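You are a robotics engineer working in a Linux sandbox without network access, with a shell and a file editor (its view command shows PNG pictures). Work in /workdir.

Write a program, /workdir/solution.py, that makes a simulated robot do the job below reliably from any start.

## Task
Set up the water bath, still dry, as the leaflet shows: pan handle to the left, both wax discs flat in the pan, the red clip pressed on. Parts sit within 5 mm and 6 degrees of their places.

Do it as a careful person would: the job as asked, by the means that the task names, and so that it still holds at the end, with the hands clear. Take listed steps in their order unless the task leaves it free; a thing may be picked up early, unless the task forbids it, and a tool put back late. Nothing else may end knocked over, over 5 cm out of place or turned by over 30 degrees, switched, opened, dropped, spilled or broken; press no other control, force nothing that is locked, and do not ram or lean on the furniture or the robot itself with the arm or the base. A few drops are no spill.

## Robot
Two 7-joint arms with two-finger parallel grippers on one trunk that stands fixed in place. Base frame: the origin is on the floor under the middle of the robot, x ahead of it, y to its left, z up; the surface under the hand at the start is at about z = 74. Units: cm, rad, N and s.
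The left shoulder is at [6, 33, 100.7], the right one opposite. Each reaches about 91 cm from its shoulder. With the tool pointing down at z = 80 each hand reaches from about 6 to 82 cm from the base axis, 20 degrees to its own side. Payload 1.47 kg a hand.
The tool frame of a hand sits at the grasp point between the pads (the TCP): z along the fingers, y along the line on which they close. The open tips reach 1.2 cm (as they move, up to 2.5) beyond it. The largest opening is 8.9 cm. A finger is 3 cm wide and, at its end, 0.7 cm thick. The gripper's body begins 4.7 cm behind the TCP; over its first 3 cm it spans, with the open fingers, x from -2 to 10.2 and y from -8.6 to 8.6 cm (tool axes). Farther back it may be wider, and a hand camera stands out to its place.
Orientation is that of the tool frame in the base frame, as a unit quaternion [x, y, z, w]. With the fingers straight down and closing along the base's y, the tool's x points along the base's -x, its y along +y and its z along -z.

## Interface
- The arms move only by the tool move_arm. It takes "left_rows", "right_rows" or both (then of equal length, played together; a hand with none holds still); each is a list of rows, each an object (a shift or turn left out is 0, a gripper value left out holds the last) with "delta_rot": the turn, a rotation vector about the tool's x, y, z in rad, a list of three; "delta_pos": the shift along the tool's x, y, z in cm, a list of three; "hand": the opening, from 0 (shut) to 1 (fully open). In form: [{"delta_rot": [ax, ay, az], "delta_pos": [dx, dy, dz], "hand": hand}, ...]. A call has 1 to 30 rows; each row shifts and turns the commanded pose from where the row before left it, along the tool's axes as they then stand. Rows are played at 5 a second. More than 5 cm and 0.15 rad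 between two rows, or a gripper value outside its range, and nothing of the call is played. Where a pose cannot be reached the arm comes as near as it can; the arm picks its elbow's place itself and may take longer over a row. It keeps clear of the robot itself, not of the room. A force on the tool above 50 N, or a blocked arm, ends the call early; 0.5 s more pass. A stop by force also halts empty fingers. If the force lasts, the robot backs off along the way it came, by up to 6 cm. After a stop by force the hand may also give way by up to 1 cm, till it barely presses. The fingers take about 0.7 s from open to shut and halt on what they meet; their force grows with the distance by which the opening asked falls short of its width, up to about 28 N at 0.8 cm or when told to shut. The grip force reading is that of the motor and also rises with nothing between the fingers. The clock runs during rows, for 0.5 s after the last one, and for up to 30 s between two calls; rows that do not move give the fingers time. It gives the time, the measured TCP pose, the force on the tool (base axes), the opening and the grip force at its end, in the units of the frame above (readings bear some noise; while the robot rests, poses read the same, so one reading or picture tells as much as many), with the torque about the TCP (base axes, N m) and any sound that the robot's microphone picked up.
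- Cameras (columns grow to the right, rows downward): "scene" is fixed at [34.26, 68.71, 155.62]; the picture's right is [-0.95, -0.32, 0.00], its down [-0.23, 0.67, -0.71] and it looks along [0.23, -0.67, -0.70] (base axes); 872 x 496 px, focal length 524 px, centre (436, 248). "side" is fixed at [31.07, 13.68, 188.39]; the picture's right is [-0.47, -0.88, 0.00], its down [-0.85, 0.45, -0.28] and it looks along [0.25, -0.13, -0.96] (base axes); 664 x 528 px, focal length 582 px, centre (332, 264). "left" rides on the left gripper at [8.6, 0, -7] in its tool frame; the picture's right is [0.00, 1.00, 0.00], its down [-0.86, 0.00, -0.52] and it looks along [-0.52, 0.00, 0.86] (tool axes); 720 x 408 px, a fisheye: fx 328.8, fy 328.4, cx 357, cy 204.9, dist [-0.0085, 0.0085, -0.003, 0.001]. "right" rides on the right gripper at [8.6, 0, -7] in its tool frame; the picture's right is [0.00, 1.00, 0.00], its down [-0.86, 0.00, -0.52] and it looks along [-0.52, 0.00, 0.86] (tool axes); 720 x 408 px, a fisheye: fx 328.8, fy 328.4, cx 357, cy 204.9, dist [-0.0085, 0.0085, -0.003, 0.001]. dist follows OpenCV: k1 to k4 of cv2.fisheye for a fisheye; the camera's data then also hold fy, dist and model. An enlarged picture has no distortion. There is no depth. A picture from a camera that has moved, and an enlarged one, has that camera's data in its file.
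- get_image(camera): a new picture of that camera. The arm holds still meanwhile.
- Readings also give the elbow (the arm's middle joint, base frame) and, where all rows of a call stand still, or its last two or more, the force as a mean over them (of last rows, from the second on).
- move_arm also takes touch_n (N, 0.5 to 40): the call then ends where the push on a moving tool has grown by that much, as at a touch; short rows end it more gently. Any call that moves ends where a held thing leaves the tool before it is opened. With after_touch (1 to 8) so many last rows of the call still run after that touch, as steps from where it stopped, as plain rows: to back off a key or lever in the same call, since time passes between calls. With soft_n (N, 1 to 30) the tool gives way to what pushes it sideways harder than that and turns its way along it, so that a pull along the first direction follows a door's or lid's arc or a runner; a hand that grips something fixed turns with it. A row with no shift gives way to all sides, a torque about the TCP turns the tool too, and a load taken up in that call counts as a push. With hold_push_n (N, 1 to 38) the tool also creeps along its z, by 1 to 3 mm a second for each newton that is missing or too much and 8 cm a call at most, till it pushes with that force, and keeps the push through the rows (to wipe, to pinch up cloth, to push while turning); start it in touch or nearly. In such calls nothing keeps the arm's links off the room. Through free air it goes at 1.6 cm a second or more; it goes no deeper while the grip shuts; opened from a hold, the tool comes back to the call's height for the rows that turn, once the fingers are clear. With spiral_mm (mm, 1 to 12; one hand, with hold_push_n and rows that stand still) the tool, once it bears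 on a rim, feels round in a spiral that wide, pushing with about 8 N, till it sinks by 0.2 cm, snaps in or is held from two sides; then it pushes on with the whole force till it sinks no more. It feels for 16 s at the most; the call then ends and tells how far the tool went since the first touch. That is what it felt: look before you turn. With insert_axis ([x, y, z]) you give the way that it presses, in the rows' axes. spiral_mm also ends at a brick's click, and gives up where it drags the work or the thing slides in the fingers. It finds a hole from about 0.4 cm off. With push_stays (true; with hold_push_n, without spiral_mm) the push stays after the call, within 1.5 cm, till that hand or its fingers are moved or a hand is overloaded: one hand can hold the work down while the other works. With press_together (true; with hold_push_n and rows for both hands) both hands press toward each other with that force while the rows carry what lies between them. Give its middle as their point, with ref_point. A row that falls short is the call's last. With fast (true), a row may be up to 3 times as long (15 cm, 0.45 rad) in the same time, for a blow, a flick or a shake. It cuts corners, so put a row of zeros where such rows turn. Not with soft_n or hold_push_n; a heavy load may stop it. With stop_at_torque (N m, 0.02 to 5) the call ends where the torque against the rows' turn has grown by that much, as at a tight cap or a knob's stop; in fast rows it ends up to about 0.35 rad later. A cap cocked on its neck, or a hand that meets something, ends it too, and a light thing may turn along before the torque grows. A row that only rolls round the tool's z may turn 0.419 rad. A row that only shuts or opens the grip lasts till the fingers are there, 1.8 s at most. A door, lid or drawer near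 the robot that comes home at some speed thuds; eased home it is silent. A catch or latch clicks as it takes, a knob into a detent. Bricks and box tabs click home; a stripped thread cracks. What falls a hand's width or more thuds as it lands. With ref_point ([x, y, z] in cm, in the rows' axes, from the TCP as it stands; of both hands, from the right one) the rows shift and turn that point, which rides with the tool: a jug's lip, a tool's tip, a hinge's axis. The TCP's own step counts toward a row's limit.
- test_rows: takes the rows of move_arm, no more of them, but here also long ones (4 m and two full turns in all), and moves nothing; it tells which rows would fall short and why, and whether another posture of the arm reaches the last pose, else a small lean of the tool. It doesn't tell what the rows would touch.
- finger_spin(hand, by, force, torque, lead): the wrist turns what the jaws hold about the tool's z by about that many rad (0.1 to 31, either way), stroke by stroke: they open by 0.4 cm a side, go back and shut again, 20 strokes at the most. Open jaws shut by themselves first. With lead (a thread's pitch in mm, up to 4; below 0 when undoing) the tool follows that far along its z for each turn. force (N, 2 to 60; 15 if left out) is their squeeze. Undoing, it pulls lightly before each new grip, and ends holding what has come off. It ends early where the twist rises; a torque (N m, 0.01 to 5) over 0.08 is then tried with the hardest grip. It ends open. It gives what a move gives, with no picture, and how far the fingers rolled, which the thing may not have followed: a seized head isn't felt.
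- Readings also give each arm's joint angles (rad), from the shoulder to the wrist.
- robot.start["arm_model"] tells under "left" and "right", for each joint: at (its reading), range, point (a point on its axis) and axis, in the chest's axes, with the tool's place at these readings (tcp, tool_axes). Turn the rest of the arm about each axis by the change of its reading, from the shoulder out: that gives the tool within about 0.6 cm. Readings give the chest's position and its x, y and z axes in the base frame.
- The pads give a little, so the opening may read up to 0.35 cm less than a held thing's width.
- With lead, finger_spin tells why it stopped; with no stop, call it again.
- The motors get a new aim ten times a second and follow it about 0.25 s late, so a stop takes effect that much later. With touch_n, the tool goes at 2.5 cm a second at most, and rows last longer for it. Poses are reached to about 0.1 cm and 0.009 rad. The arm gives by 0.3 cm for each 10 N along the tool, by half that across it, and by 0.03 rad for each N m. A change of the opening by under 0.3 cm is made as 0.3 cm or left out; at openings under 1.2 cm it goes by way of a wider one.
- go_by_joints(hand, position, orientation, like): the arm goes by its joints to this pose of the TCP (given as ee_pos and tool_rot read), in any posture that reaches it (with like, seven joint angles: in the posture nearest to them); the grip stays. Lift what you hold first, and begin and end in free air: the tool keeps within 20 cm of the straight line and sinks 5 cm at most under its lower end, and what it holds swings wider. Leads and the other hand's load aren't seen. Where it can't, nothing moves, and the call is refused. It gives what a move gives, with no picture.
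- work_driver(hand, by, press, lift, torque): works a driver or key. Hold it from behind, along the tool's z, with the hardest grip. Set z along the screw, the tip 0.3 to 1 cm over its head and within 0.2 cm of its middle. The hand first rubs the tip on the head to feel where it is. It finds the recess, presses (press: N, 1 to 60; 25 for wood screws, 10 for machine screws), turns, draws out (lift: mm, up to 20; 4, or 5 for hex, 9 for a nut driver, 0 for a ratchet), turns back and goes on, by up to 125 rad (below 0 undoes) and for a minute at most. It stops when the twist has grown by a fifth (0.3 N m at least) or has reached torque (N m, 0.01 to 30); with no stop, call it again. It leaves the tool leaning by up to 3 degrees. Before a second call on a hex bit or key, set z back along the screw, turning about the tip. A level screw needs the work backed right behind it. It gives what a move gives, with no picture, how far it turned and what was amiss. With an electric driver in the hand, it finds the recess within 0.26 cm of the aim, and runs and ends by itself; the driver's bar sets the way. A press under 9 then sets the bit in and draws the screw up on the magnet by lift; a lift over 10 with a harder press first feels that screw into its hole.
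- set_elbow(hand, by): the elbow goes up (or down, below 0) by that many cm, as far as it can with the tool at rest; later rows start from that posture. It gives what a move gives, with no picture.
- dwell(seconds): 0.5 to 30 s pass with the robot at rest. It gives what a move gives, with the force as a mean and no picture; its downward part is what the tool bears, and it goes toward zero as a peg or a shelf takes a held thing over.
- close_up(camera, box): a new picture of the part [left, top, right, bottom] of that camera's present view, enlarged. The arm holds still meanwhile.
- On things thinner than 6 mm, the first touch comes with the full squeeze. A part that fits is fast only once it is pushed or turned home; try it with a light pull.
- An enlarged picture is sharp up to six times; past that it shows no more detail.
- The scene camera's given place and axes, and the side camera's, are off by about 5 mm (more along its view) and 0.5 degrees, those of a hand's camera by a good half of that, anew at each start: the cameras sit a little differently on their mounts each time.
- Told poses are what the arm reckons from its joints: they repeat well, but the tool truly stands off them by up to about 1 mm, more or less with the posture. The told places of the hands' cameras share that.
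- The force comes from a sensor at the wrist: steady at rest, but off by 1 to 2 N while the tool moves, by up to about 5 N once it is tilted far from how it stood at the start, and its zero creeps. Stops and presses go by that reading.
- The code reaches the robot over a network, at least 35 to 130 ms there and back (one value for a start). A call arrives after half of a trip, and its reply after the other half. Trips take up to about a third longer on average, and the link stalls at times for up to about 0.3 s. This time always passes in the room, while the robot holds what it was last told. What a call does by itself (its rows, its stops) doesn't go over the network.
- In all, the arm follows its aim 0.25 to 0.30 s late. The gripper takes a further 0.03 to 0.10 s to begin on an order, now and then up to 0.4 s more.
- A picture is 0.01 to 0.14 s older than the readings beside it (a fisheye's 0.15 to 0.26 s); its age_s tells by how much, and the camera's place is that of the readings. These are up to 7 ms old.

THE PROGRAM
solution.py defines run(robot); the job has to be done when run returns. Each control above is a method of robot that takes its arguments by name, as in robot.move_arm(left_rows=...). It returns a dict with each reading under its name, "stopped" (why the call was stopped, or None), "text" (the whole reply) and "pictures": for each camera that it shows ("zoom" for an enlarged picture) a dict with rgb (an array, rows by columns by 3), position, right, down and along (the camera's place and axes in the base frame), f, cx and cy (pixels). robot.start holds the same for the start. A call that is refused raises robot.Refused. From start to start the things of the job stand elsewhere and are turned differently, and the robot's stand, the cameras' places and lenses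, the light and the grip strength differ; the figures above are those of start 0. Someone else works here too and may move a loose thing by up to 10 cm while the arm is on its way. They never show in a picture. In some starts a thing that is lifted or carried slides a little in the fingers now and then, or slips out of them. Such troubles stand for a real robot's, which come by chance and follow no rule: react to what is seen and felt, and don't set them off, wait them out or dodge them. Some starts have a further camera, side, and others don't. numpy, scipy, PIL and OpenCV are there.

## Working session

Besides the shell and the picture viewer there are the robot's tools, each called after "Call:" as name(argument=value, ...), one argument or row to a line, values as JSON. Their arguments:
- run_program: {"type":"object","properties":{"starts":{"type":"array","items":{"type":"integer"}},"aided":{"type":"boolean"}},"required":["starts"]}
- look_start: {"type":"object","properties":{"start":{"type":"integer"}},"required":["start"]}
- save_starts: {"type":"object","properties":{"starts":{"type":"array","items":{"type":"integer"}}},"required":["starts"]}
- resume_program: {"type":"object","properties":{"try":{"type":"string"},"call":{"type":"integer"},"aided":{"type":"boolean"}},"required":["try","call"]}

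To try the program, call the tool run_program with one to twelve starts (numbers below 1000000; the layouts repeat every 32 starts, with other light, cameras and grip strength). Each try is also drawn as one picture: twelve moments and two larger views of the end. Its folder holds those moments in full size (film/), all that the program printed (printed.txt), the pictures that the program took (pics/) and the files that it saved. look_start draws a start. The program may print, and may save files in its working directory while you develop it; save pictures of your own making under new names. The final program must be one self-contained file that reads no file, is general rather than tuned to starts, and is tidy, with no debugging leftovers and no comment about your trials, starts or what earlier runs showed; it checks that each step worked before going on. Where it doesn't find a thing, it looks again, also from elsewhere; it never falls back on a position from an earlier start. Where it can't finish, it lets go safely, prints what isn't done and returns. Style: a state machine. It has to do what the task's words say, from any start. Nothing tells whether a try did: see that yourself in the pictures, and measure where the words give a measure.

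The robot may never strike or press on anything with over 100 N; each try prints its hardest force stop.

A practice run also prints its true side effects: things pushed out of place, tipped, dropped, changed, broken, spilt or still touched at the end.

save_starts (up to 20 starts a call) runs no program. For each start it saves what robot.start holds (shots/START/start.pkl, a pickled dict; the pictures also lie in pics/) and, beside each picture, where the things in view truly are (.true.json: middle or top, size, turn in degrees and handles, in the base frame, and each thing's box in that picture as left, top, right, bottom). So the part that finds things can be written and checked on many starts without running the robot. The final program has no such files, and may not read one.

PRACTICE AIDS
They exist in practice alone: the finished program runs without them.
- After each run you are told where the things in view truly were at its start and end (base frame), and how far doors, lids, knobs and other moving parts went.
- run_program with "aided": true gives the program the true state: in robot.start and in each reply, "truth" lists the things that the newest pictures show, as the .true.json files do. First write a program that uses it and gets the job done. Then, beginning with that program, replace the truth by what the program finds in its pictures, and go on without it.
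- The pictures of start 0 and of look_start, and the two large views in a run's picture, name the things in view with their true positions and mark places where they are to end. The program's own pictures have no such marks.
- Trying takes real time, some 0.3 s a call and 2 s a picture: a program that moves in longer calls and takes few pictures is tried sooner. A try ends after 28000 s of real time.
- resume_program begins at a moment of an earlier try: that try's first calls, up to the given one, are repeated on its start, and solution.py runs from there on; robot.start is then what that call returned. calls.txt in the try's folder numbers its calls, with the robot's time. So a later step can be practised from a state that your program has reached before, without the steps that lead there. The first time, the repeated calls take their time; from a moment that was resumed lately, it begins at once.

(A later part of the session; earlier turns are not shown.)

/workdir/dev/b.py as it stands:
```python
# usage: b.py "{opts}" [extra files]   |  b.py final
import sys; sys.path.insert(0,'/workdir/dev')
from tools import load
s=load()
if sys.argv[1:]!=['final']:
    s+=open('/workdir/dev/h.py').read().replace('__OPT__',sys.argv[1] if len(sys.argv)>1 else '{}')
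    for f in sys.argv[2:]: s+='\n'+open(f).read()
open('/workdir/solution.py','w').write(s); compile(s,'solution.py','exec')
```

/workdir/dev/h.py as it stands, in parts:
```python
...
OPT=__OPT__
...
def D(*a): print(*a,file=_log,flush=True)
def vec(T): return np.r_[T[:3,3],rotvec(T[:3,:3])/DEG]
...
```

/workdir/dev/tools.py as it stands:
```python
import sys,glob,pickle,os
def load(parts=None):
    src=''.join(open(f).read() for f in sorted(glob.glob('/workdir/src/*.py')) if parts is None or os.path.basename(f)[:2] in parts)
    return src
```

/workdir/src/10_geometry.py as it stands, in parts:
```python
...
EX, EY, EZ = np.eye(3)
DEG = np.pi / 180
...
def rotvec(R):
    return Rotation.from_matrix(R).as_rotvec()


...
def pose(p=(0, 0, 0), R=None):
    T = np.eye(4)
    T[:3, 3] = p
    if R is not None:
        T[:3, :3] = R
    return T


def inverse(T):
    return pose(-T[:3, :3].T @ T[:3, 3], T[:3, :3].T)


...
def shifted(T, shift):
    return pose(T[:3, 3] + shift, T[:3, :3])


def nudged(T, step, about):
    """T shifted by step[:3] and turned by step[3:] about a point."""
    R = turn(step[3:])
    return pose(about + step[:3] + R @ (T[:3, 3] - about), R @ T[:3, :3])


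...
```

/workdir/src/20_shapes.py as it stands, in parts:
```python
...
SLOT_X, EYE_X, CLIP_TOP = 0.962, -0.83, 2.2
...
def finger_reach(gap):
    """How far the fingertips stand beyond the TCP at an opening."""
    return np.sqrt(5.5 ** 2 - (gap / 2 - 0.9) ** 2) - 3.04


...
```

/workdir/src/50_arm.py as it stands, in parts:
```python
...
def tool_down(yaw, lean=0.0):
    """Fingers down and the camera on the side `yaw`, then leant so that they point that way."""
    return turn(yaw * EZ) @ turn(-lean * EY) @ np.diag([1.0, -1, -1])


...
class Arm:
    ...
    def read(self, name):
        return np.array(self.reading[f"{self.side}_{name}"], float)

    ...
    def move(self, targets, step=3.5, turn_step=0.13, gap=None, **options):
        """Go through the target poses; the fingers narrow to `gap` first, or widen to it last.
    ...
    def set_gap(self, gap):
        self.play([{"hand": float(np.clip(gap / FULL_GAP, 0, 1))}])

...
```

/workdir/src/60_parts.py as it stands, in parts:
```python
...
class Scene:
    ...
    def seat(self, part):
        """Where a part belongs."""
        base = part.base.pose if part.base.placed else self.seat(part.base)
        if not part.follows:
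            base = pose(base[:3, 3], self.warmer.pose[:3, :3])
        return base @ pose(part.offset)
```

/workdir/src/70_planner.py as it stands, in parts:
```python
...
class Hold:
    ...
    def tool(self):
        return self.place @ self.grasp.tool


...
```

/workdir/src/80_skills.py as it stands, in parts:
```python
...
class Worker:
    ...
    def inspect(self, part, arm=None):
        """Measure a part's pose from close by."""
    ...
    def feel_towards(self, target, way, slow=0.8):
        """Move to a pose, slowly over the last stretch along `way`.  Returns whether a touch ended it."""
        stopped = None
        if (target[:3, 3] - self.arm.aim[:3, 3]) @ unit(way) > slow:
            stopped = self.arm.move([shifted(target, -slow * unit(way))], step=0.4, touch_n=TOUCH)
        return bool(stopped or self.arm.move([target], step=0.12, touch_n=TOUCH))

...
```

View /workdir/tmp/m.png

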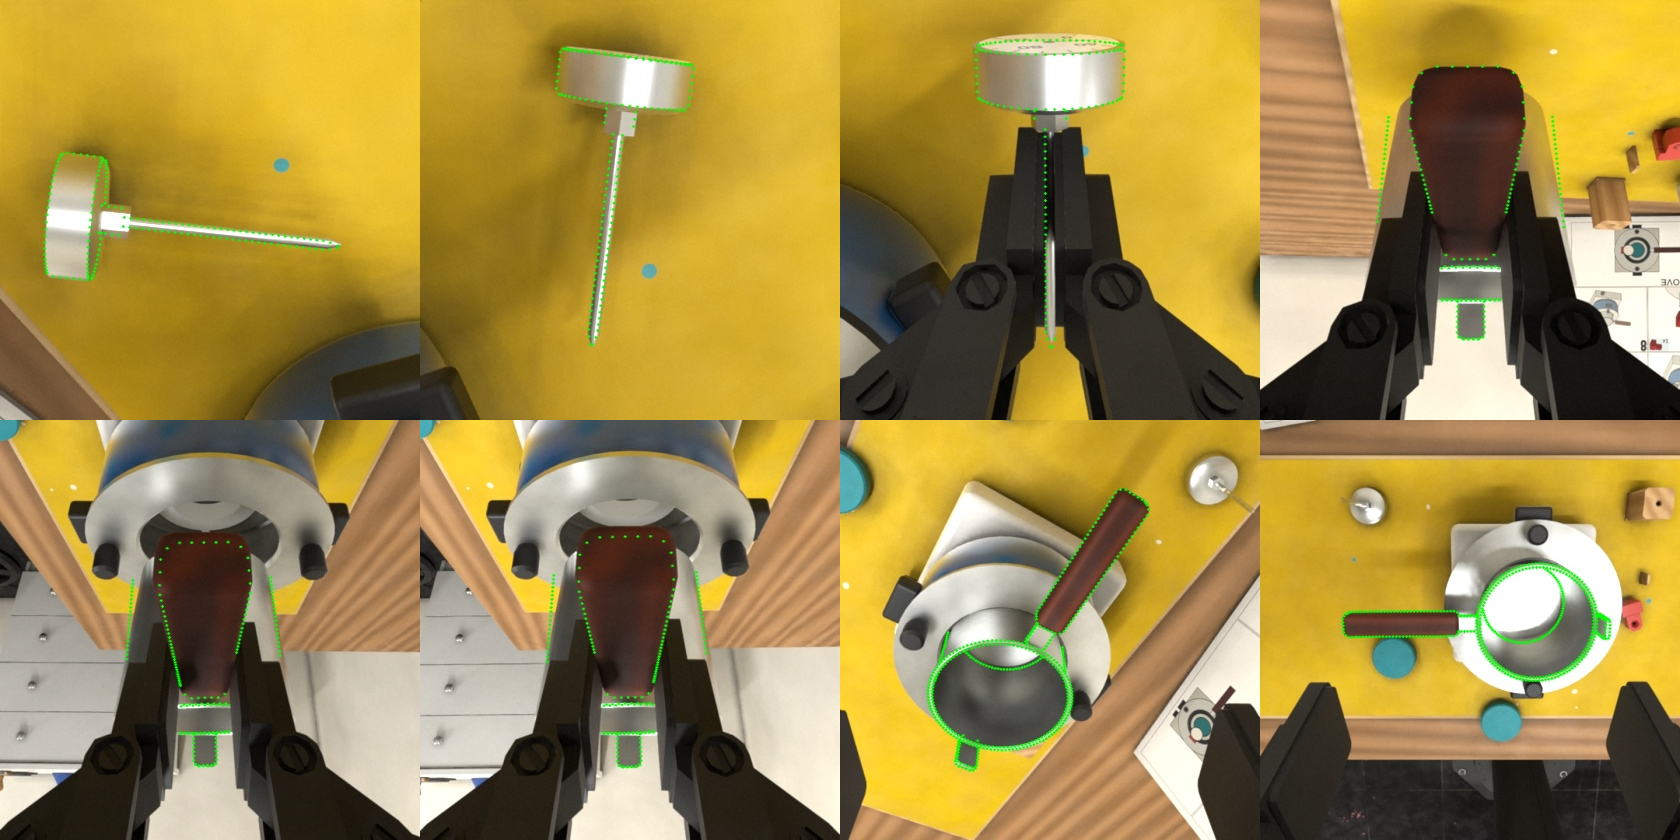

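```bash
cd /workdir && cat > dev/x2.py <<'E'
def experiment(job):
    w=job.worker; a=w.arm; sc=job.scene; part=job.part; S=sc.seat(part)
    def rep(t,home):
        D('  *',t,round(ROBOT.clock),'rel',S[:3,:3].T@(a.tool[:3,3]-home[:3,3]),S[:3,:3].T@rotvec(a.tool[:3,:3]@home[:3,:3].T)/DEG,'F',S[:3,:3].T@a.read('contact_force'),a.reading.get('heard'),(a.reading['stopped'] or '')[:20])
    a.move([shifted(a.aim,-1.5*EZ)],step=0.1,touch_n=3)
    if OPT['tips']:
        a.set_gap(3.1); a.move([shifted(a.aim,3.5*EZ)],step=.7); a.set_gap(0)
        T=S@pose((SLOT_X,0,CLIP_TOP+finger_reach(0)),tool_down(0))
        a.move([shifted(T,0.8*EZ)],step=.5,turn_step=.05); w.feel_towards(shifted(T,-.5*EZ),-EZ); rep('touch',T)
    home=a.tool; first=a.aim
    for k in range(14):
        T=a.tool; step=0.8*np.r_[home[:3,3]-T[:3,3],rotvec(home[:3,:3]@T[:3,:3].T)]; step[2]=-0.12
        a.move([nudged(a.aim,step,a.aim[:3,3])]); rep(k,home)
        if 'snap' in a.reading['text'] or a.read('contact_force')[2]>44: break
    D({k:v for k,v in a.reading.items() if not k.startswith(('left','right','text','pict'))})
    a.move([first],step=.3); rep('unloaded',home)
    a.set_gap(3.1); w.held=None; a.move([shifted(a.aim,5*EZ)],step=1); part.pose=S; old=sc.pan.pose
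    w.inspect(sc.pan,a); w.inspect(part,a); D('clip in pan',vec(inverse(sc.pan.pose)@part.pose))
E
python3 dev/b.py "{'resume':'/workdir/runs/021_start5/s403_PRESS.pkl','tips':1}" dev/x2.py
```

```text
(no output)
```

Call:
resume_program(
  try="021_start5",
  call=403,
)

```text
start 5: the program ran to its end; ended at 779 s after 37 calls; force stops 0; side effects: none; picture: runs/022_start5/film.png
truly, at the start (base frame, cm): enamel pot middle [74.2, 39.9, 78.3], turned 16.0 degrees; trivet middle [46.6, 29.1, 76.1], turned -133.0 degrees; steam collar middle [69.0, -30.9, 76.7], turned -111.0 degrees; melting pan middle [52.5, -22.2, 80.4], turned -90.0 degrees; wax disc middle [51.3, 15.3, 76.1], turned -179.0 degrees; wax disc middle [72.2, 16.8, 76.1], turned -158.0 degrees; dial thermometer middle [63.5, 16.6, 77.2], turned 155.0 degrees; thermometer clip middle [54.8, -9.2, 76.4], turned -159.0 degrees; wax warmer middle [62.4, 3.0, 78.2], turned -90.0 degrees
truly, at the end (base frame, cm): enamel pot middle [63.1, 3.0, 84.1], turned 90.0 degrees; steam collar middle [63.0, 3.0, 87.8], turned -90.0 degrees; melting pan middle [62.8, 7.6, 88.2], turned -89.0 degrees; wax disc middle [62.8, 2.7, 85.9], turned 40.0 degrees; dial thermometer middle [63.2, 16.7, 77.2], turned 155.0 degrees; thermometer clip middle [63.0, -0.9, 92.9], turned -88.0 degrees; wax warmer middle [62.4, 3.0, 78.2], turned -90.0 degrees; yellow work board middle [62.0, 3.0, 76.9], turned -90.0 degrees; water bath leaflet middle [92.9, 2.6, 87.3], turned -84.0 degrees
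```

```bash
cd /workdir && grep -v "move_arm stop" runs/022_start5/dev.txt | cut -c1-220 | head -40; python3 dev/b.py "{'resume':'/workdir/runs/021_start5/s403_PRESS.pkl','tips':0}" dev/x2.py
```

```text
  * touch 744 rel [ 0.01 -0.04  0.18] [0.17 0.32 0.13] F [ 0.1 -0.2  0.8] None stopped in row 5 (le
  * 0 744 rel [ 0.    0.01 -0.01] [ 0.16 -0.   -0.  ] F [ 0.2 -0.2  1.9] None 
  * 1 745 rel [ 0.01  0.01 -0.01] [-0.32  0.16  0.  ] F [0.71 0.39 3.5 ] None 
  * 2 746 rel [-0.01 -0.04 -0.02] [ 0.4  -0.25 -0.  ] F [0.32 0.89 5.  ] None 
  * 3 747 rel [ 0.01  0.01 -0.02] [-0.08 -0.08  0.  ] F [ 0.09 -0.6   6.3 ] None 
  * 4 748 rel [ 0.02  0.05 -0.03] [-0.   -0.16 -0.16] F [ 0.28 -1.01  8.2 ] None 
  * 5 748 rel [ 0.01  0.03 -0.03] [ 0.16 -0.16 -0.  ] F [0.5  0.09 9.1 ] None 
  * 6 749 rel [ 0.03  0.02 -0.03] [ 0.24 -0.24 -0.  ] F [ 0.31  0.39 10.  ] None 
  * 7 750 rel [ 0.01  0.01 -0.03] [0.25 0.24 0.49] F [ 1.41  0.48 10.6 ] None 
  * 8 751 rel [ 0.01  0.01 -0.03] [ 0.08  0.08 -0.  ] F [ 1.32  0.88 12.  ] None 
  * 9 752 rel [ 0.02  0.01 -0.04] [-0.08 -0.08  0.  ] F [ 1.4   0.28 14.1 ] None 
  * 10 752 rel [ 0.03  0.01 -0.05] [-0.08 -0.08  0.  ] F [ 1.3  -0.22 15.1 ] None 
  * 11 753 rel [ 0.08  0.01 -0.05] [-0.   -0.16 -0.  ] F [ 1.19 -0.42 16.4 ] None 
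  * 12 754 rel [ 0.01 -0.   -0.05] [ 0.08 -0.24 -0.  ] F [ 1.81  0.57 17.  ] None 
  * 13 755 rel [ 0.01 -0.   -0.05] [ 0.08 -0.24 -0.16] F [ 1.51  0.57 18.1 ] None 
{'stopped': None, 'clock': 755.0, 'chest position': [-0.02, 0.02, 100.68], 'chest axes': [[1.0, 0.0, 0.0004], [0.0, 1.0, 0.0], [-0.0004, 0.0, 1.0]]}
  * unloaded 757 rel [-0.04 -0.01 -0.  ] [-0.16 -0.16  0.  ] F [0.21 0.4  0.9 ] None 
  #433 inspect pan [0.69, 0.69] [0.66 0.73] 729 d [ 0.02 -0.06 -0.   -0.   -0.    0.05] at [63.01  2.76 83.14] tilt 0.0 hd -88.9
  #440 inspect clip [0.73, 0.89] [0.87 0.91] 354 d [-0.03 -0.04  0.2  -0.   -0.    1.33] at [63.03 -0.89 91.94] tilt 0.0 hd -87.7
clip in pan [ 3.65 -0.05  8.8  -0.    0.    1.29]
end #440 t779 w61
```

Call:
resume_program(
  try="021_start5",
  call=403,
)

```text
start 5: the program ran to its end; ended at 771 s after 31 calls; force stops 0; side effects: none; picture: runs/023_start5/film.png
truly, at the start (base frame, cm): enamel pot middle [74.2, 39.9, 78.3], turned 16.0 degrees; trivet middle [46.6, 29.1, 76.1], turned -133.0 degrees; steam collar middle [69.0, -30.9, 76.7], turned -111.0 degrees; melting pan middle [52.5, -22.2, 80.4], turned -90.0 degrees; wax disc middle [51.3, 15.3, 76.1], turned -179.0 degrees; wax disc middle [72.2, 16.8, 76.1], turned -158.0 degrees; dial thermometer middle [63.5, 16.6, 77.2], turned 155.0 degrees; thermometer clip middle [54.8, -9.2, 76.4], turned -159.0 degrees; wax warmer middle [62.4, 3.0, 78.2], turned -90.0 degrees
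truly, at the end (base frame, cm): enamel pot middle [63.1, 3.0, 84.1], turned 90.0 degrees; steam collar middle [63.0, 3.0, 87.8], turned -90.0 degrees; melting pan middle [62.8, 7.6, 88.2], turned -89.0 degrees; dial thermometer middle [63.2, 16.7, 77.2], turned 155.0 degrees; thermometer clip middle [63.1, -0.9, 92.9], turned -89.0 degrees; wax warmer middle [62.4, 3.0, 78.2], turned -90.0 degrees; yellow work board middle [62.0, 3.0, 76.9], turned -90.0 degrees; water bath leaflet middle [92.9, 2.6, 87.3], turned -84.0 degrees
```

```bash
cd /workdir && grep -v "move_arm stop" runs/023_start5/dev.txt | cut -c1-220 | head -40
```

```text
  * 0 736 rel [0.   0.01 0.  ] [0. 0. 0.] F [ 0.3  -0.01  1.9 ] None 
  * 1 737 rel [ 0.01  0.01 -0.01] [0. 0. 0.] F [ 0.39 -0.31  3.5 ] None 
  * 2 738 rel [ 0.01 -0.01 -0.01] [ 0.23 -0.25  0.1 ] F [0.5  0.19 5.1 ] None 
  * 3 739 rel [ 0.03 -0.02 -0.02] [0.49 0.32 0.04] F [ 0.7  -0.01  6.1 ] None 
  * 4 739 rel [ 0.03 -0.   -0.02] [ 0.07 -0.09  0.09] F [0.3  0.09 7.3 ] None 
  * 5 740 rel [ 0.03  0.04 -0.03] [-0.34  0.    0.14] F [ 0.49 -0.51  8.6 ] None 
  * 6 741 rel [ 0.04  0.02 -0.03] [ 0.15 -0.33  0.09] F [ 0.6  -0.21  9.4 ] None 
  * 7 742 rel [ 0.01  0.01 -0.03] [ 0.    0.16 -0.  ] F [ 1.1   0.08 10.9 ] None 
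  * 8 743 rel [ 0.03  0.02 -0.04] [0.08 0.08 0.01] F [ 1.19 -0.52 13.1 ] None 
  * 9 743 rel [ 0.04 -0.   -0.05] [0.24 0.08 0.02] F [ 1.19 -0.52 13.8 ] None 
  * 10 744 rel [-0.01  0.01 -0.05] [ 0.16 -0.    0.01] F [ 1.49 -0.73 14.7 ] None 
  * 11 745 rel [ 0.07  0.03 -0.07] [ 0.09 -0.24 -0.15] F [ 1.49 -0.83 15.9 ] None 
  * 12 746 rel [ 0.06  0.03 -0.07] [ 0.25 -0.25 -0.14] F [ 1.49 -0.73 16.8 ] None 
  * 13 747 rel [-0.01  0.01 -0.06] [-0.08 -0.25 -0.09] F [ 1.41  0.38 17.9 ] None 
{'stopped': None, 'clock': 746.6, 'chest position': [-0.02, 0.02, 100.68], 'chest axes': [[1.0, 0.0, 0.0004], [0.0, 1.0, 0.0], [-0.0004, 0.0, 1.0]]}
  * unloaded 748 rel [-0.   -0.04  0.01] [-0.19  0.16  0.31] F [-0.39  0.31  1.2 ] None 
  #427 inspect pan [0.68, 0.68] [0.65 0.72] 732 d [ 0.02 -0.07  0.02 -0.   -0.    0.43] at [63.02  2.75 83.16] tilt 0.4 hd -88.6
  #434 inspect clip [0.65, 0.74] [0.7  0.77] 354 d [ 0.11  0.01  0.14 -0.   -0.    0.18] at [63.17 -0.84 91.88] tilt 0.0 hd -88.8
clip in pan [ 3.59  0.06  8.72 -0.    0.   -0.25]
end #434 t771 w52
```

```bash
cd /workdir && sed -i 's/step\[2\]=-0.12/step[2]=-0.3/; s/range(14)/range(20)/' dev/x2.py && python3 dev/b.py "{'resume':'/workdir/runs/021_start5/s403_PRESS.pkl','tips':1}" dev/x2.py
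```

```text
(no output)
```

Call:
resume_program(
  try="021_start5",
  call=403,
)

```text
start 5: the program ran to its end; ended at 775 s after 31 calls; force stops 0; side effects: none; picture: runs/024_start5/film.png
truly, at the start (base frame, cm): enamel pot middle [74.2, 39.9, 78.3], turned 16.0 degrees; trivet middle [46.6, 29.1, 76.1], turned -133.0 degrees; steam collar middle [69.0, -30.9, 76.7], turned -111.0 degrees; melting pan middle [52.5, -22.2, 80.4], turned -90.0 degrees; wax disc middle [51.3, 15.3, 76.1], turned -179.0 degrees; wax disc middle [72.2, 16.8, 76.1], turned -158.0 degrees; dial thermometer middle [63.5, 16.6, 77.2], turned 155.0 degrees; thermometer clip middle [54.8, -9.2, 76.4], turned -159.0 degrees; wax warmer middle [62.4, 3.0, 78.2], turned -90.0 degrees
truly, at the end (base frame, cm): enamel pot middle [63.1, 3.0, 84.1], turned 90.0 degrees; steam collar middle [63.0, 3.0, 87.8], turned -90.0 degrees; melting pan middle [62.8, 7.6, 88.2], turned -89.0 degrees; dial thermometer middle [63.2, 16.7, 77.2], turned 155.0 degrees; thermometer clip middle [63.0, -0.9, 92.8], turned -89.0 degrees; wax warmer middle [62.4, 3.0, 78.2], turned -90.0 degrees; yellow work board middle [62.0, 3.0, 76.9], turned -90.0 degrees; water bath leaflet middle [92.9, 2.6, 87.3], turned -84.0 degrees
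```

```bash
cd /workdir && grep -v "move_arm stop" runs/024_start5/dev.txt | cut -c1-220 | tail -16
```

```text
  * touch 743 rel [-0.04 -0.03  0.18] [0.08 0.08 0.13] F [ 0.09 -0.3   0.7 ] None stopped in row 4 (le
  * 0 744 rel [ 0.02  0.01 -0.01] [ 0.24 -0.08  0.08] F [ 0.09 -0.6   3.9 ] None 
  * 1 745 rel [ 0.02 -0.   -0.02] [ 0.08 -0.08  0.08] F [ 0.3  -0.11  6.7 ] None 
  * 2 746 rel [ 0.05  0.03 -0.05] [ 0.32 -0.16  0.08] F [ 0.09 -0.4  10.  ] None 
  * 3 746 rel [ 0.03  0.04 -0.05] [ 0.24 -0.24 -0.  ] F [ 0.6   0.19 13.8 ] None 
  * 4 747 rel [ 0.1   0.07 -0.07] [0. 0. 0.] F [ 0.59 -0.51 16.9 ] None 
  * 5 748 rel [ 0.09  0.06 -0.07] [ 0.16 -0.16 -0.  ] F [ 1.4  -0.22 18.7 ] None 
  * 6 749 rel [ 0.07  0.03 -0.08] [ 0.32 -0.33 -0.  ] F [ 1.8   0.17 21.5 ] None 
  * 7 750 rel [ 0.09  0.03 -0.15] [ 0.32 -0.   -0.  ] F [ 2.1   0.16 24.2 ] snap 
{'stopped': None, 'clock': 749.8, 'chest position': [-0.03, 0.01, 100.68], 'chest axes': [[1.0, 0.0, 0.0005], [0.0, 1.0, 0.0001], [-0.0005, -0.0001, 1.0]], 'heard': 'snap'}
  * unloaded 752 rel [-0.01 -0.01 -0.05] [-0.24  0.24  0.  ] F [ 0.2 -0.1  0.1] None 
  #427 inspect pan [0.69, 0.69] [0.68 0.71] 726 d [ 0.   -0.05 -0.   -0.   -0.    0.07] at [63.    2.76 83.14] tilt 0.5 hd -88.9
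  #434 inspect clip [0.73, 0.9] [0.88 0.92] 354 d [ 0.01 -0.08  0.07 -0.   -0.   -0.32] at [63.07 -0.93 91.81] tilt 0.0 hd -89.3
clip in pan [ 3.7   0.    8.67 -0.    0.   -0.39]
end #434 t775 w53
```

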